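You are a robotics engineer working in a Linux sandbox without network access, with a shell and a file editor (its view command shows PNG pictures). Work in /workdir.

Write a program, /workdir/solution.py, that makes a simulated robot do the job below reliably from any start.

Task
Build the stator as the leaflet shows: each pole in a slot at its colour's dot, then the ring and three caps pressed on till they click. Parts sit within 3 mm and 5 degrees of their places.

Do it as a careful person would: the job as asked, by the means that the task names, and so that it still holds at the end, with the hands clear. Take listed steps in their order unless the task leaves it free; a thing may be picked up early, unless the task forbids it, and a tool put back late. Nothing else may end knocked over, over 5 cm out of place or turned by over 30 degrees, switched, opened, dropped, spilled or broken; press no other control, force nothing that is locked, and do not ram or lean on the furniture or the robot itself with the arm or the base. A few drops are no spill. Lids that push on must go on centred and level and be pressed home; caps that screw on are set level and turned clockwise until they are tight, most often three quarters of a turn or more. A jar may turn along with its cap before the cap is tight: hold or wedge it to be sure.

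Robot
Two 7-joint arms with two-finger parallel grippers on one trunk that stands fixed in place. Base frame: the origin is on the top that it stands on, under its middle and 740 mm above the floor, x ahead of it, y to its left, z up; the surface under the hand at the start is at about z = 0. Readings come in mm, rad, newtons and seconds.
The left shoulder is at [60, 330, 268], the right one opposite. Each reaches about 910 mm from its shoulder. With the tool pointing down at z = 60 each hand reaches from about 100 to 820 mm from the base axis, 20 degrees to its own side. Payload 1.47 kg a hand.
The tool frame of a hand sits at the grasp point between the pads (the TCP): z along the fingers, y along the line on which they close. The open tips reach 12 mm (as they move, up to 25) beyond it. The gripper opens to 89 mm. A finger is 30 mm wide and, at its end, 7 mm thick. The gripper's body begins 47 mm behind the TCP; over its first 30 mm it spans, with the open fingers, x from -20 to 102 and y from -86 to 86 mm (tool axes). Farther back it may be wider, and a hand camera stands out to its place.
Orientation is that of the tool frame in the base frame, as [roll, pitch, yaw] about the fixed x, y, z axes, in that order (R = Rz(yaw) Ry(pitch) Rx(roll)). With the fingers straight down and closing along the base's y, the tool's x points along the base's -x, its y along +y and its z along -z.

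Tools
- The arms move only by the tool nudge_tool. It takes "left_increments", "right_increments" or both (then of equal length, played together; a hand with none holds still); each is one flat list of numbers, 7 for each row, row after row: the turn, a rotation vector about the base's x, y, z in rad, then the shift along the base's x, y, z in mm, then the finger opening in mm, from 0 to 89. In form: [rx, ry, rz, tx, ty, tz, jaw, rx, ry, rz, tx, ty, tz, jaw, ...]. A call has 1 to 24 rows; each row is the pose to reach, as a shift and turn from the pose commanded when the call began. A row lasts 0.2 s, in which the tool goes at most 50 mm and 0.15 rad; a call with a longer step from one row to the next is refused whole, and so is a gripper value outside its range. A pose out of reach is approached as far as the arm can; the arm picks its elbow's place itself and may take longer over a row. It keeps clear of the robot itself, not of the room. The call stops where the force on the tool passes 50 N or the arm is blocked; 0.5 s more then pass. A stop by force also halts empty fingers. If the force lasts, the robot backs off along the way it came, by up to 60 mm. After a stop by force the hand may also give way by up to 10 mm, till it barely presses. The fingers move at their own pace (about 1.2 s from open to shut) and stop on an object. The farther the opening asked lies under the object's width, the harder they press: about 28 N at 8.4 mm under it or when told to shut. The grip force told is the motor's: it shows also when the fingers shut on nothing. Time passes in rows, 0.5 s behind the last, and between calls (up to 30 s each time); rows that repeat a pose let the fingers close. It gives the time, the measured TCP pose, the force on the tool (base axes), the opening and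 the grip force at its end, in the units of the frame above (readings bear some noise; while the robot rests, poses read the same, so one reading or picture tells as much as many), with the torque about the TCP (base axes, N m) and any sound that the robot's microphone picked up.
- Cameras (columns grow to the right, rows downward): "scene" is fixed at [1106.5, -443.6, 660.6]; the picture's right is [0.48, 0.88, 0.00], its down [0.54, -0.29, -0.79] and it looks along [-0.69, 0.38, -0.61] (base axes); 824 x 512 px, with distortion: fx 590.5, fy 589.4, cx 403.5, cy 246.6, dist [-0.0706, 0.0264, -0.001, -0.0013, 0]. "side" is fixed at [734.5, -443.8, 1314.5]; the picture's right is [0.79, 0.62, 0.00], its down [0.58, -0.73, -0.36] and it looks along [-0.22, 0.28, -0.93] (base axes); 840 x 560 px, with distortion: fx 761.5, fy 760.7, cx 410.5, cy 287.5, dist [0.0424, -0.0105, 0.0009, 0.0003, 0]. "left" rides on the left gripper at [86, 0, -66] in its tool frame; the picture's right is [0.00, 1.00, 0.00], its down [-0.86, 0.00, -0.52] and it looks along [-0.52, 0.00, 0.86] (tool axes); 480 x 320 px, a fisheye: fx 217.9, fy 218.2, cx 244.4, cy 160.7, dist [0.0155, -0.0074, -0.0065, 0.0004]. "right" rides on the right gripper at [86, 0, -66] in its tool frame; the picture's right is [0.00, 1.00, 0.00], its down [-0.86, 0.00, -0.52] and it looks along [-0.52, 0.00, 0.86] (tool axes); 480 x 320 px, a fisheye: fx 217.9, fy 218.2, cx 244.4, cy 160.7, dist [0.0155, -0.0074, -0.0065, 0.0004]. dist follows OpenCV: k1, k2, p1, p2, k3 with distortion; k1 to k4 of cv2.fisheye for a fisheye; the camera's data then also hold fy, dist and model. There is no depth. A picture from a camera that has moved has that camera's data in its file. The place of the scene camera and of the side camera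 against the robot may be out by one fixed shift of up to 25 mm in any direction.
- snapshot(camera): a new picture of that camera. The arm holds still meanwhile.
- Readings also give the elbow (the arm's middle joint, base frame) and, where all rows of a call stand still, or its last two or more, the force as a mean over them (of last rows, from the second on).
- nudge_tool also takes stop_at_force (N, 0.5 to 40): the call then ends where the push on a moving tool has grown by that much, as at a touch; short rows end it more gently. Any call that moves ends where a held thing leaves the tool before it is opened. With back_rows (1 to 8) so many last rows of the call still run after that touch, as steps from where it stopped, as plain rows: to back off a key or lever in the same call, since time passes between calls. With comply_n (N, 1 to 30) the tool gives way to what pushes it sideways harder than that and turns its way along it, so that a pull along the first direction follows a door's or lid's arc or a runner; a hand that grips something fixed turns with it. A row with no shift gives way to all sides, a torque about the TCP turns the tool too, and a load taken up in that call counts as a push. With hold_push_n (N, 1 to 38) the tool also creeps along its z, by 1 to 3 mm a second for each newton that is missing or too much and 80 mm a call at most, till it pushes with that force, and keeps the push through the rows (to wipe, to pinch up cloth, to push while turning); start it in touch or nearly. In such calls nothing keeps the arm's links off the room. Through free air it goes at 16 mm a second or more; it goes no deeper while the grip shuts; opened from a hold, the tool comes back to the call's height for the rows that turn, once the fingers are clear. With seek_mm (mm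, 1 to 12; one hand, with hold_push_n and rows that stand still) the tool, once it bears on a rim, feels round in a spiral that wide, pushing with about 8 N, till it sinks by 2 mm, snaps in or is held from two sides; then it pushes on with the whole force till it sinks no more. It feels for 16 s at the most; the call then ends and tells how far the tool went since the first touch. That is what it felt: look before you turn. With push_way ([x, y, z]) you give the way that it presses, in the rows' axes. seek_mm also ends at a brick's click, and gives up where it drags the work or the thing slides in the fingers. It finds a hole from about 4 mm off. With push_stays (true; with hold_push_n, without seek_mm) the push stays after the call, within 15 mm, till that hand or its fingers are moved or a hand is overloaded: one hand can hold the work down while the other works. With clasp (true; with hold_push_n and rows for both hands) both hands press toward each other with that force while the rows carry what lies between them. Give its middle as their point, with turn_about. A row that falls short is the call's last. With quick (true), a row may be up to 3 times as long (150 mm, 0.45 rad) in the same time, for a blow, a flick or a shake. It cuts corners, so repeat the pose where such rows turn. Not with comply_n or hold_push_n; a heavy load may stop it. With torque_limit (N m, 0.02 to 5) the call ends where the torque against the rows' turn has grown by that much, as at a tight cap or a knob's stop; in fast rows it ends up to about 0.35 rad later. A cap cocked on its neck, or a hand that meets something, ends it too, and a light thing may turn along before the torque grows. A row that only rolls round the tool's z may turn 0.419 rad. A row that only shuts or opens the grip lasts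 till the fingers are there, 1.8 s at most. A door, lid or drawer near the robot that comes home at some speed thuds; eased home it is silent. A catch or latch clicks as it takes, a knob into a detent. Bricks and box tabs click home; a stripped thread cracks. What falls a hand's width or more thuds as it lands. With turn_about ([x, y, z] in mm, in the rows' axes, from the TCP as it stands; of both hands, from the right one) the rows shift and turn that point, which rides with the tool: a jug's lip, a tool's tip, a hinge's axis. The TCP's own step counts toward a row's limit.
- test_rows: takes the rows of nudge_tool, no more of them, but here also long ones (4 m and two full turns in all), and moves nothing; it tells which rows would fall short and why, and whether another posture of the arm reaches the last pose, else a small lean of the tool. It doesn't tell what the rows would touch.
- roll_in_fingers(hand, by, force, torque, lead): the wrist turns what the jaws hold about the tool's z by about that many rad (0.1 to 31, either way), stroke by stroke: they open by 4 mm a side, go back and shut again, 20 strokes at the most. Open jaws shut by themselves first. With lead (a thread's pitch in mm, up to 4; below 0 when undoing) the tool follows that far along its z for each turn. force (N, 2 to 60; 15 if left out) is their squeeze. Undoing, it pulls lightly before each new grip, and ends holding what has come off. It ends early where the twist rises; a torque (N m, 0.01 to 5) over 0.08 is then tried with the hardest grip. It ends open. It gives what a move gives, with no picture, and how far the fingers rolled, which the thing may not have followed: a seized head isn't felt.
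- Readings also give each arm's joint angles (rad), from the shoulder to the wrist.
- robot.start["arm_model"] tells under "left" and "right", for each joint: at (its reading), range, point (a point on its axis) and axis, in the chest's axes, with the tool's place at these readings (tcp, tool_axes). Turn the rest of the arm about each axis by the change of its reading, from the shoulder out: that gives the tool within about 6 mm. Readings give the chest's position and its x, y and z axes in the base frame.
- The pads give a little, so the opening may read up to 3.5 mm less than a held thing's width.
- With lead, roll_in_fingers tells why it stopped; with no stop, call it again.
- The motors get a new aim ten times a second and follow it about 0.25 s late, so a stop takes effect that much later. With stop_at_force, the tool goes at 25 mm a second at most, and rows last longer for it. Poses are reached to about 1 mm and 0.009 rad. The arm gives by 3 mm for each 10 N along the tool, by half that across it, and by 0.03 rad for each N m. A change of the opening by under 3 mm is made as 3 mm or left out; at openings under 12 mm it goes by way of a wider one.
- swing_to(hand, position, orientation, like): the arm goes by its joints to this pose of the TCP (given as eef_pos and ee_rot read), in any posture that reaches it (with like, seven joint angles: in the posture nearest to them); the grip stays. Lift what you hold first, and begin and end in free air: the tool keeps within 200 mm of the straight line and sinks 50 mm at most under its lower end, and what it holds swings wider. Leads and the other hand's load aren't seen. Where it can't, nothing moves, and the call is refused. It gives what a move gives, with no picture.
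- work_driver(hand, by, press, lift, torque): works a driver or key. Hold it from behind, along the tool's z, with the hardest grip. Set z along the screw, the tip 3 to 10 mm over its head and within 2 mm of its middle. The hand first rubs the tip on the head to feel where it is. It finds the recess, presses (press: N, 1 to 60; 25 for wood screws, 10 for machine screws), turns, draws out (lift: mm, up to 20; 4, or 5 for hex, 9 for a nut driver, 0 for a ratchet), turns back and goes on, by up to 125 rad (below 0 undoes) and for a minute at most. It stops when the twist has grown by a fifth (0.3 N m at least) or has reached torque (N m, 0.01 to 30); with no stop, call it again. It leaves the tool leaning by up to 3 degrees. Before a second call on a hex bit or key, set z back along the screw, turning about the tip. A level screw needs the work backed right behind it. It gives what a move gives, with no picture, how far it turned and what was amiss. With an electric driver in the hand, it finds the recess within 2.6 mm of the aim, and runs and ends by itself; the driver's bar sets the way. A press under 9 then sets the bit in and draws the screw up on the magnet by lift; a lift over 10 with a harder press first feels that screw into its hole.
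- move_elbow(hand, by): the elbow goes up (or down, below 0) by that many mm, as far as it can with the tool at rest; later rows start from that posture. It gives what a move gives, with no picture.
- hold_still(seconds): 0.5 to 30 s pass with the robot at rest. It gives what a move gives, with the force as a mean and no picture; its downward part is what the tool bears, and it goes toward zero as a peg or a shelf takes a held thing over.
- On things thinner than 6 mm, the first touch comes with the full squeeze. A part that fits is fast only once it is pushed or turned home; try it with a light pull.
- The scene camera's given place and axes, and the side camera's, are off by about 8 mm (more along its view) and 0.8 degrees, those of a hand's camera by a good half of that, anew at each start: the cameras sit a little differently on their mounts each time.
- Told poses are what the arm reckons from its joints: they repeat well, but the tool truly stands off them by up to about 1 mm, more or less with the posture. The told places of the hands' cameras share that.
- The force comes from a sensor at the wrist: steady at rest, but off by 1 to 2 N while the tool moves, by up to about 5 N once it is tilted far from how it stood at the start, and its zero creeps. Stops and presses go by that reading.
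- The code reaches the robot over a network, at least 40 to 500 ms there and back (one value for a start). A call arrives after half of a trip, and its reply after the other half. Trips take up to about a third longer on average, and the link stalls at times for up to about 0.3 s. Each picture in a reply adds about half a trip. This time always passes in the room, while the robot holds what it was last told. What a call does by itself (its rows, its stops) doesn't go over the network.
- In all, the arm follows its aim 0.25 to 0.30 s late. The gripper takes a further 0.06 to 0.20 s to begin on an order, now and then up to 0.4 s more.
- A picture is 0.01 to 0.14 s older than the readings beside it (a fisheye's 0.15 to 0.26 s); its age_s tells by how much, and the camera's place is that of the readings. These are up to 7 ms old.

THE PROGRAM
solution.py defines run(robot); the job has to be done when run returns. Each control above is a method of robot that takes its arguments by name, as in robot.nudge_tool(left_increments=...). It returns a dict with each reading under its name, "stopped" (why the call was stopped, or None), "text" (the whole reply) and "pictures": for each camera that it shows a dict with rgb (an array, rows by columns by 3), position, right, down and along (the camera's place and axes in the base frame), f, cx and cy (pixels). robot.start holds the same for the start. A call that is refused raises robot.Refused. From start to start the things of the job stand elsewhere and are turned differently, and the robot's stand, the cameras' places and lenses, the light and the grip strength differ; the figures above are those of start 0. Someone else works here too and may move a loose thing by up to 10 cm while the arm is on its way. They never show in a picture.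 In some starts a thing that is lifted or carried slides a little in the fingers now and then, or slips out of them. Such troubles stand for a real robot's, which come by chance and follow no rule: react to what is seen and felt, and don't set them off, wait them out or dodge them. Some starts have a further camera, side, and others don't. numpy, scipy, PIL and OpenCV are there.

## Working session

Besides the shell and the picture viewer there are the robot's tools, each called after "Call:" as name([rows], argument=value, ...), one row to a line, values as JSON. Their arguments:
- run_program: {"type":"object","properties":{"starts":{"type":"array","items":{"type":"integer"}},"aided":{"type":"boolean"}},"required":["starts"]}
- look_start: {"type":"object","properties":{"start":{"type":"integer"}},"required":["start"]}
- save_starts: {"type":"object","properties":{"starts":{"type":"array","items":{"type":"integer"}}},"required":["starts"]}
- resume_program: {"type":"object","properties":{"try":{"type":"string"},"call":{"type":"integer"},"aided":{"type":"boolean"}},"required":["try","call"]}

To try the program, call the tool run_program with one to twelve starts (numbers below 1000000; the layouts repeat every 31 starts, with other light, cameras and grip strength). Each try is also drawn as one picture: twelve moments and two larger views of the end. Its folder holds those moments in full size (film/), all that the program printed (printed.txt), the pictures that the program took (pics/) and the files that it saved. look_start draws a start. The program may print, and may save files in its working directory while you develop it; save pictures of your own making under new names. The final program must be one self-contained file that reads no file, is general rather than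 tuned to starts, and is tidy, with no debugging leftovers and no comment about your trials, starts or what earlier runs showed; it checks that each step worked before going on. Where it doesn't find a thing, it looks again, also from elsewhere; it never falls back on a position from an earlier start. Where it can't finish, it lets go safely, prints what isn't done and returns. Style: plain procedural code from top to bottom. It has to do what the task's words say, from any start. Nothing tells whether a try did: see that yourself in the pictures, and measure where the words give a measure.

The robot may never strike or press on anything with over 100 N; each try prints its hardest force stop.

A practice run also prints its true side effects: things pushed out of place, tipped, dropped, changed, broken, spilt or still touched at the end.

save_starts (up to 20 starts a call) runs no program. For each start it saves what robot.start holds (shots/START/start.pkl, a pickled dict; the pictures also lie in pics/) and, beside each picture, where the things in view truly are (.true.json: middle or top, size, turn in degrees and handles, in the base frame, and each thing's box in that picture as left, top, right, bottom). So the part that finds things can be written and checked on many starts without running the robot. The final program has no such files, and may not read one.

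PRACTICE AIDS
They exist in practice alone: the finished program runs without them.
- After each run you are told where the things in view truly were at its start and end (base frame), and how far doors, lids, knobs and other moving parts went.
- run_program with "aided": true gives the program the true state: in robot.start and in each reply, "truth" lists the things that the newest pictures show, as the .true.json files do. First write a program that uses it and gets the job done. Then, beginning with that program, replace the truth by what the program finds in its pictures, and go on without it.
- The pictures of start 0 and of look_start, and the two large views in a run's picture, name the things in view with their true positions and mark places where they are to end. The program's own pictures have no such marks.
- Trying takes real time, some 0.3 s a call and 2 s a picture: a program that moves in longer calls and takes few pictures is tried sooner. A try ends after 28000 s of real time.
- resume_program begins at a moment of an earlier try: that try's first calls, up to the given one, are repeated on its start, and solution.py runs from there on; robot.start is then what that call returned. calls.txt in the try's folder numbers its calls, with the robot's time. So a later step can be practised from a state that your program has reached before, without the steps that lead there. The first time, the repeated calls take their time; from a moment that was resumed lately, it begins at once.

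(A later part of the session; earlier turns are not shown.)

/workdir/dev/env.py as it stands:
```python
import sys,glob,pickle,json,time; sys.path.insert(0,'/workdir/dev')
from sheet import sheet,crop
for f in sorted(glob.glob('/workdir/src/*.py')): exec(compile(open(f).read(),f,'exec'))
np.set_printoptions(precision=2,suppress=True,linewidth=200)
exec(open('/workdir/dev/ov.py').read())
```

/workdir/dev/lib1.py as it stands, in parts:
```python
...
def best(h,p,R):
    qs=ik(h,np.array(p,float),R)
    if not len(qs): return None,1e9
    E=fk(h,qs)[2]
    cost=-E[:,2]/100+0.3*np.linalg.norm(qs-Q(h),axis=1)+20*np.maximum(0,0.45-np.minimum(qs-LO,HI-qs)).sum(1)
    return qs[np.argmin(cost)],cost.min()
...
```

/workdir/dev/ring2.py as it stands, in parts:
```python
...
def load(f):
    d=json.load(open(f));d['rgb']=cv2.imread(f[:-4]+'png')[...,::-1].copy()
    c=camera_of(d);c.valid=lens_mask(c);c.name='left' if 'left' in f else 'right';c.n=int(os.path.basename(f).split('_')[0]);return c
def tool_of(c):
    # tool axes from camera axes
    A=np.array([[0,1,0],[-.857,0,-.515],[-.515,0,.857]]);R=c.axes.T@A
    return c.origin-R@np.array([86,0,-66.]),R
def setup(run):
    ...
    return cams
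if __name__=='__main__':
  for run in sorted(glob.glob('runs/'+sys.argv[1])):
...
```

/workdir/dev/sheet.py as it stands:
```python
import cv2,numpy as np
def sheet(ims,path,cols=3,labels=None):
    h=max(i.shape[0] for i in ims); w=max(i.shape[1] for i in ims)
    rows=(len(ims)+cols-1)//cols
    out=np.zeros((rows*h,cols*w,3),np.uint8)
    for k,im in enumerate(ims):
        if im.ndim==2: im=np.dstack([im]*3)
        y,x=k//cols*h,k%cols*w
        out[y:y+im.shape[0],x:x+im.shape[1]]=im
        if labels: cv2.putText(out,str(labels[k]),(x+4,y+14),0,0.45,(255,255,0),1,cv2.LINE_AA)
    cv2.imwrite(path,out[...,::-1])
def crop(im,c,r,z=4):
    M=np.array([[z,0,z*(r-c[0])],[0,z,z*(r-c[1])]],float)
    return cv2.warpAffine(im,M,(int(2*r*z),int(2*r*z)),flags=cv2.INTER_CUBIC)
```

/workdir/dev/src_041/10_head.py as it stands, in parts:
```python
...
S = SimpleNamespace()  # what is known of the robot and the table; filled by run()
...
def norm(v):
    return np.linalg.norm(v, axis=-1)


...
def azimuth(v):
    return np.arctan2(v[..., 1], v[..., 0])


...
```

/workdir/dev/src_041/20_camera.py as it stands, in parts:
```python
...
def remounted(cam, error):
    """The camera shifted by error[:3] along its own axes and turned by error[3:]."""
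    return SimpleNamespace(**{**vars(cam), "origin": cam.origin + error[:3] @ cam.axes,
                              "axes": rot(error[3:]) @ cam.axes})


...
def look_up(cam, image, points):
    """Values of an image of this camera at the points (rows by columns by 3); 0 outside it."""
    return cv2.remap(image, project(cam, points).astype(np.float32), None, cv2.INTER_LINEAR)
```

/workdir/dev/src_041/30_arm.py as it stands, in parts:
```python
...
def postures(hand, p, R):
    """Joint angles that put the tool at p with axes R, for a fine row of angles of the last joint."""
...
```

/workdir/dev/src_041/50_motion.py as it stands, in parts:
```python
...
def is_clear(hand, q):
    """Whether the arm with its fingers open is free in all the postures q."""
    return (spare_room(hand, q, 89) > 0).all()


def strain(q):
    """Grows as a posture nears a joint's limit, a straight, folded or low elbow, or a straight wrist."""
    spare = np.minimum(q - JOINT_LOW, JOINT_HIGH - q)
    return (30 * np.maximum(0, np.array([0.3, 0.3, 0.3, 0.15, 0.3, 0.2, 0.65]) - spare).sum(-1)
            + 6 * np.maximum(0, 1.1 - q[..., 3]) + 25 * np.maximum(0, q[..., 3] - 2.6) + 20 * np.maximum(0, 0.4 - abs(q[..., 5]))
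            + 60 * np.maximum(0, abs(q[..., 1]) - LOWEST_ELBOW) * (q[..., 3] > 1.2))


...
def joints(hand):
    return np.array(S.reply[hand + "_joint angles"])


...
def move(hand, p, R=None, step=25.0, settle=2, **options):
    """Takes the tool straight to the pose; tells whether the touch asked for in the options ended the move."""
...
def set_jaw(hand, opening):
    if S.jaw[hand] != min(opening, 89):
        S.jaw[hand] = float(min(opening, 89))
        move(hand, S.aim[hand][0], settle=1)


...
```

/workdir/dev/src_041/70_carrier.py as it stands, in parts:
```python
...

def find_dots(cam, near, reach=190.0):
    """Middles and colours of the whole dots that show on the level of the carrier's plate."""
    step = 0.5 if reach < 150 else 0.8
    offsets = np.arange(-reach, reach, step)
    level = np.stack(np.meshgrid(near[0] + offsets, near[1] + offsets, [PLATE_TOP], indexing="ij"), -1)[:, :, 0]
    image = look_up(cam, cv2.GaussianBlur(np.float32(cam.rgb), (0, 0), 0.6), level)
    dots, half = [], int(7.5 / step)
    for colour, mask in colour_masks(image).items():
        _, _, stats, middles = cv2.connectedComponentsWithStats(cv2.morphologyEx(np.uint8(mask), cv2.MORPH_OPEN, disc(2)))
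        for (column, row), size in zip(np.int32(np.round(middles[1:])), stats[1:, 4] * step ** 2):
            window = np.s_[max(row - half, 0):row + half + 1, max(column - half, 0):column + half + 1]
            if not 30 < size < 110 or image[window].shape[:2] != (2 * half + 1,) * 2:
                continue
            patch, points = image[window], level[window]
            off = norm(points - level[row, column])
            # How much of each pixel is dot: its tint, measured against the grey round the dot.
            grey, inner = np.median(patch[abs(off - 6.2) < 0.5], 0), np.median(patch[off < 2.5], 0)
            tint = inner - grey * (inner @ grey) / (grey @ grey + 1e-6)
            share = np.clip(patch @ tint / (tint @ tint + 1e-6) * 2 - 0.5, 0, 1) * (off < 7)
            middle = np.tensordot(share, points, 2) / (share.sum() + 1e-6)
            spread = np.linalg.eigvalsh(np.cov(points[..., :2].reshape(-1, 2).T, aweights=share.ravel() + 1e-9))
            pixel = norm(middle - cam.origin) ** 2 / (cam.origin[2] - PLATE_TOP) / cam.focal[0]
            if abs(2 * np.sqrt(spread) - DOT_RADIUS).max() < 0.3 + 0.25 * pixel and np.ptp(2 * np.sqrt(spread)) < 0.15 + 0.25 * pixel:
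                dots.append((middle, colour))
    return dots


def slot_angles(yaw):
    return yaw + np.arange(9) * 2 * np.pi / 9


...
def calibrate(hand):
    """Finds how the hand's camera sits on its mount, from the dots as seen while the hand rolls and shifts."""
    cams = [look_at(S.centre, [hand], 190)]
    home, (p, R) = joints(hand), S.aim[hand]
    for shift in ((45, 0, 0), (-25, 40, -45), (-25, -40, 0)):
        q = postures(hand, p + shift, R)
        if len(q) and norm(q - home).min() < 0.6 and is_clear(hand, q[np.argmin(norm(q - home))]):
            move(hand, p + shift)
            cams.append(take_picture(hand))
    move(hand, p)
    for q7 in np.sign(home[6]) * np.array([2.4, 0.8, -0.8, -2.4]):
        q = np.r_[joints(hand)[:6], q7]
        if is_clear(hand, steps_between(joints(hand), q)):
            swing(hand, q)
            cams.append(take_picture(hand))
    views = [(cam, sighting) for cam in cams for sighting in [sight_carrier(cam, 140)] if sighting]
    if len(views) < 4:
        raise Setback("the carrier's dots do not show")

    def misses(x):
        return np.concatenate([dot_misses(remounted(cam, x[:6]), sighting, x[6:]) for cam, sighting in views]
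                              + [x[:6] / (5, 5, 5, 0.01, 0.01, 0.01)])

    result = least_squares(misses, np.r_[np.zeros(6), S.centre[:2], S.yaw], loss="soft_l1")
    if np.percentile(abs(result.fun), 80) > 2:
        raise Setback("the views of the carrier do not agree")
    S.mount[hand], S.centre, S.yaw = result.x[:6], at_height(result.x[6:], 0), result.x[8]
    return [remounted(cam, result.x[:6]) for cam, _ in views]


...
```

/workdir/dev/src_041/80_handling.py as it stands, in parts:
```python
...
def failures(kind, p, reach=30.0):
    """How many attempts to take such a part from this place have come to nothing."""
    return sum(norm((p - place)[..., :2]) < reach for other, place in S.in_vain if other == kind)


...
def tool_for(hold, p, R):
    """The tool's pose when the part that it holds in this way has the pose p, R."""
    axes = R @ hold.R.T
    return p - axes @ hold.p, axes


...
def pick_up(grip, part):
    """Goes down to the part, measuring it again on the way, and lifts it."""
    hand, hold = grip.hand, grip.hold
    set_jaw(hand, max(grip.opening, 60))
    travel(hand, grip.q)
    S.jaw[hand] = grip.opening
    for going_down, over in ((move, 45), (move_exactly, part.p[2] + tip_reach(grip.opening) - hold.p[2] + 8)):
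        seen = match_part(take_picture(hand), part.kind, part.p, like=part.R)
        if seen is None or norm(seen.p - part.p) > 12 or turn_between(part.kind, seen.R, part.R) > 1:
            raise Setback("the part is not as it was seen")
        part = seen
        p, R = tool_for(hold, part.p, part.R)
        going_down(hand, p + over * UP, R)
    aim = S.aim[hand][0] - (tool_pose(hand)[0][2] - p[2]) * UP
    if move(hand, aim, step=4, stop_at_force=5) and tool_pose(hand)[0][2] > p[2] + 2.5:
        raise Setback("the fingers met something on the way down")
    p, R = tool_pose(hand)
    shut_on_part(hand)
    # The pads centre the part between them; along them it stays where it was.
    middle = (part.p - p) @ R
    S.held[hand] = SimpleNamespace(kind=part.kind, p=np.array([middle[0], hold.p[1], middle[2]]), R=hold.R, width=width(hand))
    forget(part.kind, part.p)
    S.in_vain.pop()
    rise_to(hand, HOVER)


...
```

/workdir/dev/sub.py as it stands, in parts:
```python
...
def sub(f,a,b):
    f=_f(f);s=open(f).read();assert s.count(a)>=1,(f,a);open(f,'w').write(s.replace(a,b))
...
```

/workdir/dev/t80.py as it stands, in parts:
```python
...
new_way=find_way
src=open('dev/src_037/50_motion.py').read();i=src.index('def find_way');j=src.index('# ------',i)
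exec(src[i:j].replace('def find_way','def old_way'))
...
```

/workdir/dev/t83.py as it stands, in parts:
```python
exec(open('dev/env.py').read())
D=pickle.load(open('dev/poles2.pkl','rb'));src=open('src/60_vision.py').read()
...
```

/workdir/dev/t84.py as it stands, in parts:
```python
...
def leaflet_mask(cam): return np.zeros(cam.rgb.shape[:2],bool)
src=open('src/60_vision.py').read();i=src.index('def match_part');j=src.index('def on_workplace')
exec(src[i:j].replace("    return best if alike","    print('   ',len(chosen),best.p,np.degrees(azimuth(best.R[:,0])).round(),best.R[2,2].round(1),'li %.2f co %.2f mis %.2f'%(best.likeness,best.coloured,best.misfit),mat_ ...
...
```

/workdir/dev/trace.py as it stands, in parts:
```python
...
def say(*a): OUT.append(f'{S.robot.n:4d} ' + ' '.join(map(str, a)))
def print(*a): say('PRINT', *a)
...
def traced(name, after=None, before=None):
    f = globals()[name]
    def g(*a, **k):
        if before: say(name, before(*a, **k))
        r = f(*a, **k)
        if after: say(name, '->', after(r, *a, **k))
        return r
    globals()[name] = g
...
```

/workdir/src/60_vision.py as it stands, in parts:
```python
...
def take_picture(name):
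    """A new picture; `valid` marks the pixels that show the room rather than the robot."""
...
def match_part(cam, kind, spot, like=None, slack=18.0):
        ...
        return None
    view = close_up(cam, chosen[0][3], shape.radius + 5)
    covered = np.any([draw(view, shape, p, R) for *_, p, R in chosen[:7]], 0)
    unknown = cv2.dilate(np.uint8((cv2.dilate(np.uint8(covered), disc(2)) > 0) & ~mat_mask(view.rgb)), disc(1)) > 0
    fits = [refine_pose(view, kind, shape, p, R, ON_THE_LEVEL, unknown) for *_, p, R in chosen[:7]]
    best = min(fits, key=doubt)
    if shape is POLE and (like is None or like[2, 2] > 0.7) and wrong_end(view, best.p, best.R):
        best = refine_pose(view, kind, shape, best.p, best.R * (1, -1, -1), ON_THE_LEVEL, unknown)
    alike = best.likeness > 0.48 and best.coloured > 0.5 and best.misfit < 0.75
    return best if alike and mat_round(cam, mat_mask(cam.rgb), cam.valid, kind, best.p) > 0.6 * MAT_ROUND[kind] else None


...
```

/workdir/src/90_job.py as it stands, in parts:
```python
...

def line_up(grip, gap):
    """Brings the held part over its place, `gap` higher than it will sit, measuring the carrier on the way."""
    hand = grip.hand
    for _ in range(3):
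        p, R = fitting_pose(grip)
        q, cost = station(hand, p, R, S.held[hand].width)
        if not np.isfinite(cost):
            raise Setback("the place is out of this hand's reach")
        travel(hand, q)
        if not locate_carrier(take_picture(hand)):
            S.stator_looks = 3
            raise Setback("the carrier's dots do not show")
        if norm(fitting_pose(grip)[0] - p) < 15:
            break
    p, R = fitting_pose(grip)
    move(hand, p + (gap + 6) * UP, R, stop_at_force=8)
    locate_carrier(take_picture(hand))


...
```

View /workdir/view/a.png

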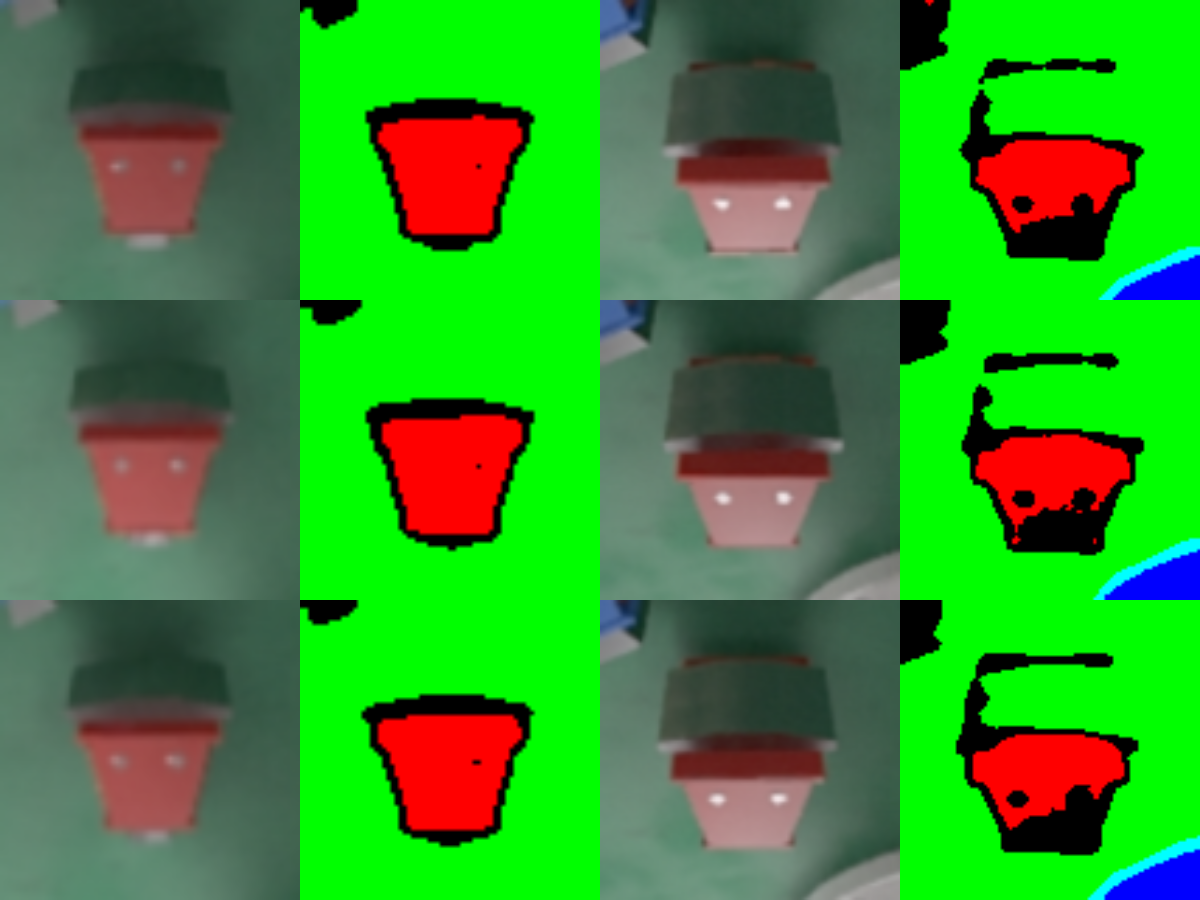

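```bash
cd /workdir; cat > dev/t85.py <<'P'
exec(open('dev/ring2.py').read().split('def setup')[0])
# pictures after which a pick or a fitting was given up: a picture, then at most one nudge, then a swing or a rest
ims=[];lab=[]
for run in sys.argv[1:]:
    calls=[l.split() for l in open(f'runs/{run}/calls.txt')]
    snaps=[k for k,c in enumerate(calls) if c[3]=='snapshot']
    js=sorted([f for f in glob.glob(f'runs/{run}/pics/*.json') if 'true' not in f and not os.path.basename(f).startswith('000')],key=lambda f:int(os.path.basename(f).split('_')[0]))
    for i,(k,f) in enumerate(zip(snaps,js)):
        if i<25 or i+1>=len(snaps) or 'scene' in f or 'side' in f: continue
        c=load(f);p,R=tool_of(c);between=''.join({'swing_to':'S','nudge_tool':'n','hold_still':'.'}.get(x[3],'') for x in calls[k:snaps[i+1]])
        print(run[-4:],calls[k][0],calls[k][1],os.path.basename(f)[:-5],p.round().tolist(),round(np.degrees(azimuth(R[:,0]))),between)
P
python dev/t85.py 041_start1036 041_start1037 041_start1038 041_start1042 041_start1043 | awk '$3<330' | cut -c1-90; python dev/t85.py 041_start1044 | tail -32
```

```text
1036 71 97.3 086_left [458.0, -41.0, 190.0] 178 SSS.
1036 76 113.4 092_right [323.0, 63.0, 160.0] 79 nSS.
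1036 81 123.1 098_right [320.0, 59.0, 160.0] 103 n
1036 83 125.1 100_right [320.0, 59.0, 102.0] 103 nnnnnS.
1036 91 136.1 110_right [424.0, -13.0, 160.0] 55 n
1036 93 139.6 112_right [423.0, -13.0, 103.0] 55 nnnnnnnnnnnSS.
1036 108 162.5 130_right [622.0, 2.0, 160.0] 5 nS.
1036 112 170.8 134_right [616.0, 6.0, 160.0] -18 n
1036 114 173.0 137_right [616.0, 6.0, 102.0] -19 nSSSS.
1036 121 183.8 145_left [617.0, 7.0, 161.0] -17 nS.
1036 125 192.5 150_left [577.0, 76.0, 161.0] -17 n
1036 127 194.6 152_left [577.0, 75.0, 102.0] -17 nnnnS.
1036 134 204.6 160_left [455.0, -81.0, 160.0] -6 n
1036 136 208.2 162_left [456.0, -82.0, 104.0] -6 nnnnnnnnnnnnnSSSSSSSS.
1036 159 244.2 188_right [94.0, 46.0, 160.0] -119 nSS.
1036 164 263.1 194_right [105.0, 51.0, 161.0] 30 n
1036 166 266.1 196_right [103.0, 52.0, 76.0] 32 nnnnnSSnnnnnS.
1036 181 297.0 213_right [459.0, -301.0, 160.0] -132 nS.
1036 185 306.9 218_right [461.0, -300.0, 160.0] 15 n
1036 187 309.0 220_right [459.0, -300.0, 101.0] 16 nnnnSSS.
1036 196 322.2 230_right [499.0, -22.0, 160.0] -66 n
1036 198 325.6 232_right [498.0, -22.0, 104.0] -66 nnnnnnnnnnnnS.
1037 86 118.0 104_right [260.0, 224.0, 191.0] -147 SSS.
1037 91 133.1 110_left [420.0, 133.0, 160.0] 35 nSSS.
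1037 97 146.0 117_right [417.0, 138.0, 160.0] 124 n
1037 99 148.2 120_right [418.0, 138.0, 102.0] 124 nSSS.
1037 105 159.2 127_left [418.0, 138.0, 161.0] 94 nSSS.
1037 111 174.6 135_right [481.0, 145.0, 160.0] 123 n
1037 113 176.9 137_right [480.0, 145.0, 102.0] 123 nnnnSSS.
1037 122 190.4 147_right [263.0, 181.0, 161.0] -176 n
1037 124 194.1 149_right [263.0, 181.0, 104.0] -176 nnnnnnnnnnnnnnSSS.
1037 143 244.4 172_right [235.0, 291.0, 160.0] -68 nSS.
1037 148 259.1 178_right [217.0, 350.0, 160.0] -17 n
1037 150 261.6 180_right [216.0, 348.0, 76.0] -18 nnnnSSSSnnnnSSSS.
1037 168 298.7 200_left [319.0, -20.0, 161.0] -111 nSS.
1037 173 310.9 206_right [318.0, -16.0, 160.0] -40 n
1037 175 313.0 208_right [317.0, -15.0, 101.0] -40 nnnnSSS.
1037 184 327.2 218_right [223.0, 244.0, 160.0] 63 n
1038 92 156.1 115_left [226.0, 438.0, 161.0] -165 nSSSSSSSSSSSSSS.
1038 109 190.1 135_left [140.0, 417.0, 161.0] -96 n
1038 111 193.1 137_left [140.0, 418.0, 74.0] -95 nnnnSSSSSSSSSSSSSSnnnnS.
1038 136 242.0 166_left [321.0, 20.0, 161.0] 48 nSSS.
1038 142 256.6 173_right [319.0, 20.0, 161.0] 44 n
1038 144 259.4 175_right [318.0, 19.0, 102.0] 44 nnnnSSSSSS.
1038 156 281.3 189_right [264.0, 278.0, 160.0] 153 n
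1038 158 285.6 191_right [263.0, 279.0, 103.0] 153 nnnnnnnnnnnSSS.
1038 174 316.9 209_left [469.0, 232.0, 160.0] 52 nS.
1038 178 326.4 213_left [466.0, 234.0, 160.0] 87 n
1038 180 329.2 216_left [467.0, 234.0, 102.0] 86 nnS.
1042 72 101.5 087_left [379.0, -196.0, 192.0] 160 SSS.
1042 77 116.5 093_right [470.0, -317.0, 160.0] -37 nS.
1042 81 124.3 098_right [465.0, -317.0, 160.0] -46 n
1042 83 126.6 100_right [465.0, -316.0, 102.0] -46 nnnnS.
1042 90 139.0 109_right [424.0, -193.0, 161.0] 89 n
1042 92 142.8 111_right [423.0, -197.0, 104.0] 89 nnnnnnnnnnSSS.
1042 107 168.7 129_left [250.0, -297.0, 161.0] 33 nSS.
1042 112 184.8 135_left [204.0, -325.0, 160.0] 38 n
1042 114 187.3 137_left [204.0, -324.0, 76.0] 38 nnnnSSSnnnnnS.
1042 129 218.8 155_left [339.0, 60.0, 160.0] -134 nS.
1042 133 226.8 159_left [340.0, 61.0, 160.0] -148 n
1042 135 229.1 161_left [340.0, 60.0, 102.0] -148 nnnnnSS.
1042 144 242.0 171_left [360.0, -158.0, 160.0] -151 n
1042 146 245.7 174_left [359.0, -156.0, 105.0] -151 nnnnnnnnnnnS.
1042 160 269.5 189_left [185.0, -53.0, 161.0] -152 nS.
1042 164 280.1 194_left [194.0, -63.0, 161.0] -51 n
1042 166 282.3 196_left [193.0, -62.0, 102.0] -51 nnS.
1042 171 289.9 201_left [195.0, -61.0, 161.0] 15 nS.
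1042 175 298.9 206_left [244.0, 12.0, 161.0] -44 n
1042 177 301.2 208_left [243.0, 12.0, 102.0] -44 nnnnSSS.
1042 186 314.8 218_left [359.0, -231.0, 160.0] -30 n
1042 188 318.6 220_left [360.0, -230.0, 104.0] -30 nnnnnnnnnnnnnSS.
1043 91 152.2 111_right [303.0, 63.0, 102.0] 47 nnnnnSS.
1043 100 167.3 122_right [263.0, 216.0, 160.0] -154 n
1043 102 171.2 124_right [264.0, 216.0, 103.0] -154 nnnnnnnnnnnSSSSSSSSSS.
1043 125 208.9 150_left [213.0, 444.0, 161.0] -88 nS.
1043 129 225.1 155_left [214.0, 440.0, 161.0] -133 n
1043 131 227.7 157_left [214.0, 439.0, 77.0] -133 nnSS.
1043 137 236.2 164_left [212.0, 436.0, 161.0] -103 nS.
1043 141 246.1 168_left [168.0, 498.0, 160.0] 177 n
1043 143 248.5 171_left [167.0, 498.0, 103.0] 176 nnnnSSSSSSSSSSSSS.
1043 162 278.1 192_left [269.0, 291.0, 161.0] -34 n
1043 164 282.0 194_left [268.0, 292.0, 105.0] -34 nnnnnnnnnnnnSSSSSSSSSSSSSSS.
1044 451 686.9 499_left [393.0, 321.0, 160.0] 138 SS.
1044 455 694.7 504_left [397.0, 249.0, 160.0] -132 S.
1044 458 698.6 507_left [468.0, 252.0, 160.0] -42 S.
1044 461 703.1 510_left [486.0, 522.0, 160.0] 82 nSS.
1044 466 712.1 515_left [490.0, 523.0, 160.0] 175 n
1044 468 714.4 517_left [490.0, 524.0, 76.0] 176 nnnnnSS.
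1044 477 728.4 526_left [431.0, 286.0, 160.0] 36 n
1044 479 731.8 529_left [430.0, 286.0, 106.0] 36 nnnnnn
1044 486 760.1 536_left [430.0, 286.0, 76.0] 37 nnn
1044 490 767.4 540_left [430.0, 286.0, 76.0] 38 nnnnnnnnnnnS.
1044 504 790.2 555_left [389.0, 48.0, 161.0] 13 nS.
1044 508 795.7 559_left [390.0, 46.0, 160.0] 3 n
1044 510 797.7 561_left [390.0, 46.0, 75.0] 4 nnnnS.
1044 517 808.2 568_left [446.0, 297.0, 160.0] 36 n
1044 519 812.1 571_left [446.0, 298.0, 111.0] 36 nnnnnnnnnnnnS.
1044 534 833.6 586_right [348.0, 56.0, 161.0] 33 nSS.
1044 539 840.8 591_left [347.0, 56.0, 160.0] 1 n
1044 541 842.8 593_left [347.0, 58.0, 76.0] 3 nnnnnS.
1044 549 854.8 602_left [433.0, 268.0, 160.0] 96 n
1044 551 857.9 604_left [433.0, 268.0, 111.0] 96 nnnnnnnnnnnnS.
1044 566 882.3 619_right [213.0, 23.0, 160.0] 130 nSSS.
1044 572 893.0 625_left [213.0, 24.0, 161.0] 85 n
1044 574 895.1 627_left [212.0, 25.0, 75.0] 89 nnnnnSSSS.
1044 585 911.1 639_left [413.0, 294.0, 161.0] -24 SSnnnnnS.
1044 595 940.8 649_left [480.0, 293.0, 161.0] 8 S.
1044 598 944.7 652_left [424.0, 336.0, 161.0] 98 SS.
1044 602 952.2 657_left [381.0, 279.0, 161.0] -172 S.
1044 605 955.8 660_left [438.0, 236.0, 161.0] -82 S.
1044 608 961.4 663_left [436.0, 84.0, 161.0] 44 nS.
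1044 612 966.2 667_left [438.0, 83.0, 160.0] 49 n
1044 614 968.2 669_left [438.0, 83.0, 75.0] 49 nnnnSS.
1044 622 979.7 677_left [414.0, 294.0, 160.0] -23 n
```

```bash
cd /workdir; python - <<'P'
exec(open('dev/env.py').read())
L=['1036/pics/137_right','1036/pics/145_left','1037/pics/120_right','1037/pics/127_left','1038/pics/216_left','1042/pics/196_left','1042/pics/201_left','1043/pics/157_left','1043/pics/164_left','1044/pics/639_left','1044/pics/677_left']
ims=[np.uint8(255*(cv2.imread(f'runs/041_start{l}.png')[...,::-1]/255)**.75) for l in L]
sheet(ims,'view/a.png',4,[l.replace('/pics/',' ') for l in L])
P
python dev/t85.py 041_start1038 | awk '$3>320 && $3<380'
```

```text
1038 178 326.4 213_left [466.0, 234.0, 160.0] 87 n
1038 180 329.2 216_left [467.0, 234.0, 102.0] 86 nnS.
1038 185 336.8 221_left [465.0, 235.0, 160.0] 90 nSS.
1038 190 347.2 227_left [398.0, 249.0, 160.0] 87 n
1038 192 350.0 229_left [398.0, 249.0, 102.0] 88 nnnnnSSSSSSS.
1038 206 374.6 244_left [327.0, 319.0, 160.0] 93 n
1038 208 378.8 246_left [328.0, 321.0, 104.0] 93 nnnnnnnnnnnS.
```

View /workdir/view/a.png

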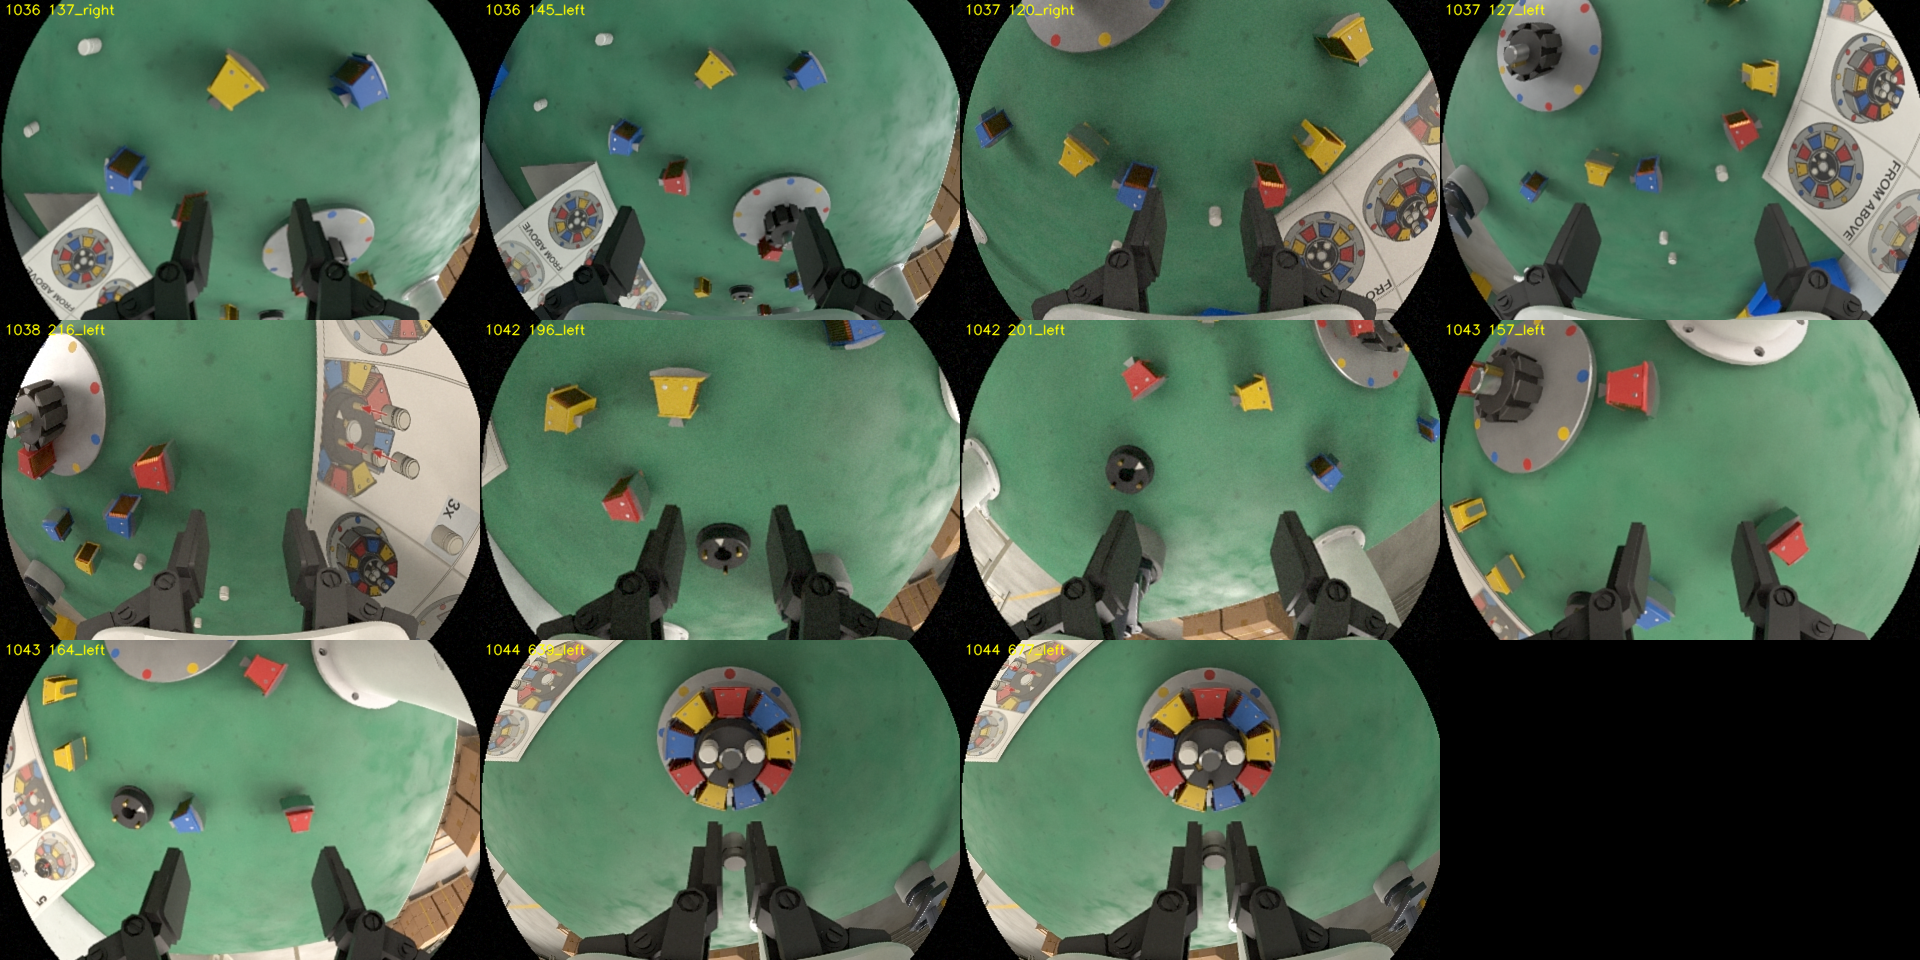

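```bash
cd /workdir; cat > dev/t86.py <<'P'
exec(open('dev/ring2.py').read().split("if __name__")[0])
cams={c.n:c for c in setup('041_start1044')}
src=open('src/70_carrier.py').read();i=src.index('def find_dots');j=src.index('def slot_angles')
exec(src[i:j].replace("            if abs(2 * np.sqrt(spread)","            print('   ',colour,middle-S.centre,size,2*np.sqrt(spread),round(pixel,2))\n            if abs(2 * np.sqrt(spread)"))
ims=[]
for n in (639,677,602,568):
    c=remounted(cams[n],S.mount['left']);print(n,c.origin-S.centre);d=find_dots(c,S.centre,100);print([(m.round(1),k) for m,k in d])
    g=S.centre+np.stack(np.meshgrid(np.arange(-90,90,.4),np.arange(90,-90,-.4),[12.]),-1)[:,:,0]
    ims.append(np.uint8(255*(look_up(c,c.rgb,g)/255)**.7))
sheet(ims,'view/a.png',4)
P
python dev/t86.py
```

```text
639 [ 54.85 -16.54 222.76]
    red [ -7.49 -47.41  12.  ] 51.5 [5.03 7.3 ] 1.07
    red [ 60.76 -25.28  12.  ] 79.75 [4.68 4.77] 0.97
    yellow [-18.84  21.3   12.  ] 39.5 [2.9  4.87] 1.12
    yellow [63.88 20.58 12.  ] 73.75 [4.31 4.79] 1.0
    blue [ 29.37 -59.25  12.  ] 59.25 [3.88 4.79] 1.02
    blue [37.55 58.23 12.  ] 33.0 [4.03 4.95] 1.1
[(array([492.3, 258.9,  12. ]), 'red')]
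677 [ 56.21 -16.07 222.14]
    red [-64.24  -9.41  12.  ] 30.75 [5.1  6.52] 1.28
    red [ 60.71 -25.08  12.  ] 79.75 [4.72 4.77] 0.97
    yellow [-45.73  20.67  12.  ] 35.0 [3.48 5.06] 1.22
    yellow [-19.36  21.58  12.  ] 37.75 [2.98 4.55] 1.12
    yellow [63.72 20.65 12.  ] 77.75 [4.46 4.77] 1.0
    blue [ 29.41 -59.05  12.  ] 61.0 [3.9  4.75] 1.02
    blue [37.6  58.46 12.  ] 34.0 [4.12 4.62] 1.09
[(array([492.3, 259.1,  12. ]), 'red'), (array([495.3, 304.8,  12. ]), 'yellow')]
602 [-12.26  60.72 221.86]
    red [-8.31 68.41 12.  ] 87.5 [4.75 4.77] 0.96
    yellow [-49.29  48.05  12.  ] 93.75 [4.62 4.65] 1.0
    yellow [-20.87  -8.64  12.  ] 70.5 [3.99 4.41] 1.07
    yellow [ 0.77 -1.06 12.  ] 44.25 [3.23 4.26] 1.05
    blue [-68.23   6.66  12.  ] 42.5 [4.32 5.74] 1.1
    blue [36.3  57.82 12.  ] 76.5 [4.48 4.77] 1.01
[(array([423.3, 352.5,  12. ]), 'red'), (array([382.3, 332.2,  12. ]), 'yellow'), (array([467.9, 342. ,  12. ]), 'blue')]
568 [ 74.14  63.6  221.79]
    red [-8.2  68.36 12.  ] 80.75 [4.59 4.69] 1.11
    red [ 60.58 -25.12  12.  ] 84.5 [4.63 4.73] 1.14
    yellow [-51.32  -9.71  12.  ] 49.0 [3.28 5.37] 1.42
    yellow [-25.    -2.01  12.  ] 46.5 [3.19 4.64] 1.27
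    yellow [-7.77 -5.1  12.  ] 71.0 [3.69 4.36] 1.21
    yellow [63.56 20.65 12.  ] 90.25 [4.61 4.71] 1.01
    blue [36.29 57.46 12.  ] 75.25 [4.6  4.85] 0.99
[(array([423.4, 352.5,  12. ]), 'red'), (array([492.1, 259. ,  12. ]), 'red'), (array([495.1, 304.8,  12. ]), 'yellow'), (array([467.9, 341.6,  12. ]), 'blue')]
```

View /workdir/view/a.png

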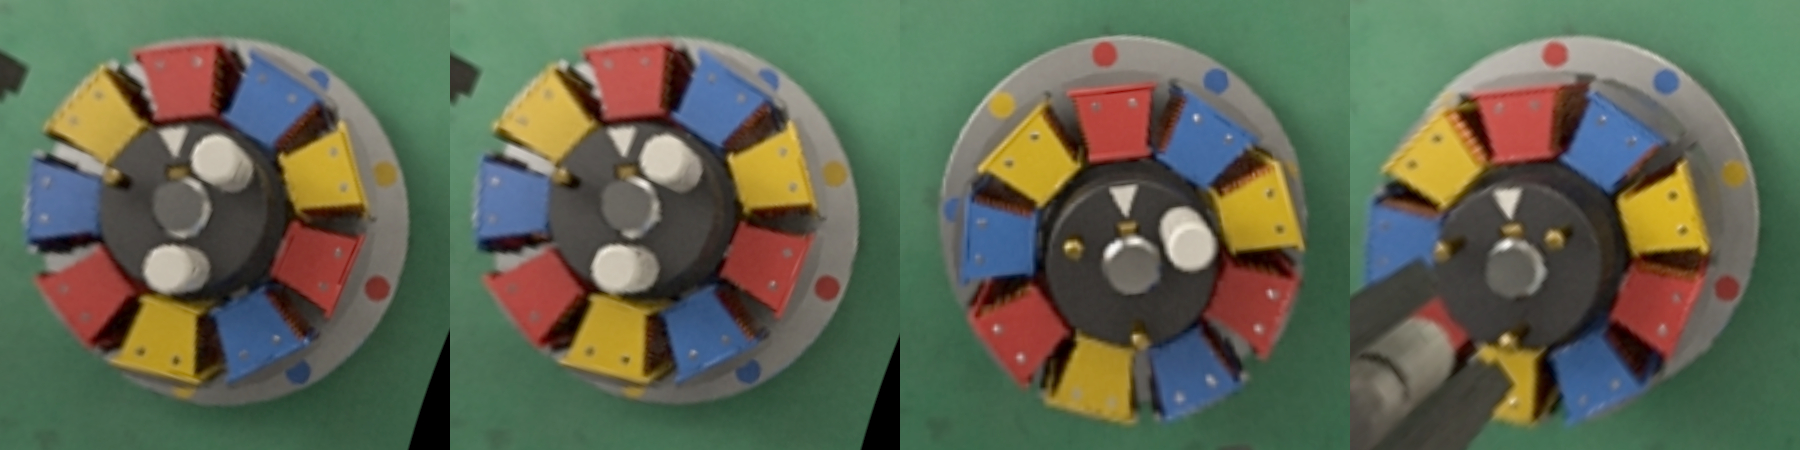

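```bash
cd /workdir; python - <<'P'
exec(open('dev/sub.py').read())
sub('60_vision.py',"""    alike = best.likeness > 0.48 and best.coloured > 0.5 and best.misfit < 0.75
""","""    # Glare and the mat's image in the steel spoil the colours; less of them will do for a part that is known already.
    alike = best.likeness > (0.48 if like is None else 0.25) and best.coloured > 0.5 and best.misfit < 0.75
""")
sub('80_handling.py',"""    hand, hold = grip.hand, grip.hold
    set_jaw(hand, max(grip.opening, 60))
""","""    hand, hold = grip.hand, grip.hold
    if failures(part.kind, part.p) > 1:  # should this attempt fail too, the next one takes another grip
        S.blocked.append(tool_for(hold, part.p, part.R))
    set_jaw(hand, max(grip.opening, 60))
""")
sub('50_motion.py',"""def strain(q):""",'''def is_near_and_clear(hand, start, p, R):
    """Whether the arm reaches the pose p, R in a free posture close to `start`."""
    q = postures(hand, p, R)
    return len(q) > 0 and norm(q - start).min() < 0.6 and is_clear(hand, q[np.argmin(norm(q - start))])


def strain(q):''')
sub('70_carrier.py',"""        q = postures(hand, p + shift, R)
        if len(q) and norm(q - home).min() < 0.6 and is_clear(hand, q[np.argmin(norm(q - home))]):
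""","""        if is_near_and_clear(hand, home, p + shift, R):
""")
sub('90_job.py',"""def line_up(grip, gap):""",'''def look_past_poles(hand):
    """Measures the carrier from a little farther out, where the poles hide fewer of its dots; tells whether they showed."""
    p, R = S.aim[hand]
    if not is_near_and_clear(hand, joints(hand), p + 30 * R[:, 0], R):
        return False
    move(hand, p + 30 * R[:, 0])
    found = locate_carrier(take_picture(hand))
    move(hand, p)
    return found


def line_up(grip, gap):''')
sub('90_job.py',"""        if not locate_carrier(take_picture(hand)):
            S.stator_looks = 3
""","""        if not locate_carrier(take_picture(hand)) and not look_past_poles(hand):
            S.stator_looks = 3
            S.blocked.append((p, R))
""")
P
cat > dev/exp19.py <<'P'

_lu, _lc, _mp = line_up, locate_carrier, match_part
FAIL = dict(lc=0, mp=0)
def line_up(grip, gap):
    FAIL['lc'] = int(grip.hold.kind in ('cap', 'ring') or grip.index % 3 == 0)
    return _lu(grip, gap)
def locate_carrier(cam):
    if FAIL['lc']:
        FAIL['lc'] = 0; say('FORCED no dots'); return False
    return _lc(cam)
def match_part(cam, kind, spot, like=None, **k):
    if like is not None and kind == 'yellow' and FAIL['mp'] < 3:
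        FAIL['mp'] += 1; say('FORCED no match'); return None
    return _mp(cam, kind, spot, like=like, **k)
traced('look_past_poles', lambda r, h: str(r))
P
dev/build.sh dev/trace.py dev/exp19.py
```

```text
2061 lines
```

Call:
run_program(starts=[21,18], aided=true)

```text
start 21: the program ran to its end; ended at 1271 s after 753 calls; force stops 0; side effects: none; picture: runs/042_start21/film.png
truly, at the start (base frame, mm): stator carrier middle [431.0, 285.0, 32.0], turned -174.0 degrees; red stator pole middle [226.0, 425.0, 19.0], turned -12.0 degrees; yellow stator pole middle [245.0, 72.0, 19.0], turned -55.0 degrees; blue stator pole middle [246.0, 543.0, 19.0], turned -94.0 degrees; red stator pole middle [382.0, 162.0, 19.0], turned -159.0 degrees; yellow stator pole middle [292.0, 318.0, 19.0], turned -30.0 degrees; blue stator pole middle [162.0, 225.0, 19.0], turned -34.0 degrees; red stator pole middle [382.0, 626.0, 19.0], turned 13.0 degrees; yellow stator pole middle [343.0, 446.0, 19.0], turned -86.0 degrees; blue stator pole middle [449.0, 97.0, 19.0], turned 37.0 degrees; connection ring middle [490.0, 522.0, 14.0], turned -33.0 degrees; masking cap middle [213.0, 22.0, 9.0], turned 1.0 degrees; masking cap middle [347.0, 56.0, 9.0], turned -93.0 degrees; masking cap middle [390.0, 44.0, 9.0], turned -47.0 degrees; stator leaflet middle [670.0, 372.0, 133.0], turned -84.0 degrees
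truly, at the end (base frame, mm): stator carrier middle [432.0, 285.0, 32.0], turned -174.0 degrees; red stator pole middle [427.0, 326.0, 31.0], turned 97.0 degrees; yellow stator pole middle [422.0, 244.0, 31.0], turned -103.0 degrees; blue stator pole middle [455.0, 320.0, 31.0], turned 56.0 degrees; red stator pole middle [471.0, 268.0, 31.0], turned -23.0 degrees; yellow stator pole middle [401.0, 315.0, 31.0], turned 136.0 degrees; blue stator pole middle [390.0, 288.0, 31.0], turned 176.0 degrees; red stator pole middle [397.0, 260.0, 31.0], turned -143.0 degrees; yellow stator pole middle [471.0, 296.0, 31.0], turned 17.0 degrees; blue stator pole middle [451.0, 248.0, 31.0], turned -63.0 degrees; connection ring middle [432.0, 285.0, 57.0], turned -173.0 degrees; masking cap middle [414.0, 293.0, 70.0], turned -111.0 degrees; masking cap middle [447.0, 297.0, 70.0], turned -62.0 degrees; masking cap middle [434.0, 266.0, 70.0], turned 47.0 degrees; stator leaflet middle [670.0, 372.0, 133.0], turned -84.0 degrees; yellow stator bench bin middle [705.0, -285.0, 50.0], turned -93.0 degrees
calls 753 pics 132 cpu 182 7 prints;  751 PRINT The stator is built.

start 18: the program ran to its end; ended at 1819 s after 1076 calls; force stops 0; side effects: none; picture: runs/042_start18/film.png
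truly, at the start (base frame, mm): stator carrier middle [372.0, -172.0, 32.0], turned -130.0 degrees; red stator pole middle [214.0, -309.0, 19.0], turned 10.0 degrees; yellow stator pole middle [572.0, -234.0, 19.0], turned -99.0 degrees; blue stator pole middle [204.0, -186.0, 19.0], turned 39.0 degrees; red stator pole middle [521.0, -288.0, 19.0], turned -151.0 degrees; yellow stator pole middle [385.0, 20.0, 19.0], turned -94.0 degrees; blue stator pole middle [369.0, -359.0, 19.0], turned -31.0 degrees; red stator pole middle [226.0, -18.0, 19.0], turned -71.0 degrees; yellow stator pole middle [201.0, -103.0, 19.0], turned 47.0 degrees; blue stator pole middle [632.0, -266.0, 19.0], turned 24.0 degrees; connection ring middle [421.0, 91.0, 14.0], turned -133.0 degrees; masking cap middle [608.0, -360.0, 9.0], turned 88.0 degrees; masking cap middle [720.0, -442.0, 9.0], turned 26.0 degrees; masking cap middle [703.0, -376.0, 9.0], turned 104.0 degrees; stator leaflet middle [669.0, -44.0, 133.0], turned -42.0 degrees
truly, at the end (base frame, mm): stator carrier middle [373.0, -172.0, 32.0], turned -130.0 degrees; red stator pole middle [341.0, -144.0, 31.0], turned 141.0 degrees; yellow stator pole middle [394.0, -207.0, 31.0], turned -59.0 degrees; blue stator pole middle [367.0, -131.0, 31.0], turned 100.0 degrees; red stator pole middle [413.0, -158.0, 31.0], turned 19.0 degrees; yellow stator pole middle [395.0, -136.0, 31.0], turned 58.0 degrees; blue stator pole middle [413.0, -185.0, 31.0], turned -19.0 degrees; red stator pole middle [366.0, -213.0, 31.0], turned -100.0 degrees; yellow stator pole middle [331.0, -172.0, 31.0], turned -179.0 degrees; blue stator pole middle [342.0, -198.0, 31.0], turned -140.0 degrees; connection ring middle [373.0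, -172.0, 57.0], turned -130.0 degrees; masking cap middle [377.0, -153.0, 70.0], turned 82.0 degrees; masking cap middle [388.0, -184.0, 70.0], turned -132.0 degrees; masking cap middle [356.0, -178.0, 70.0], turned 166.0 degrees; stator leaflet middle [669.0, -44.0, 133.0], turned -42.0 degrees
calls 1071 pics 175 cpu 260 16 prints; 1069 PRINT The stator is built.
```

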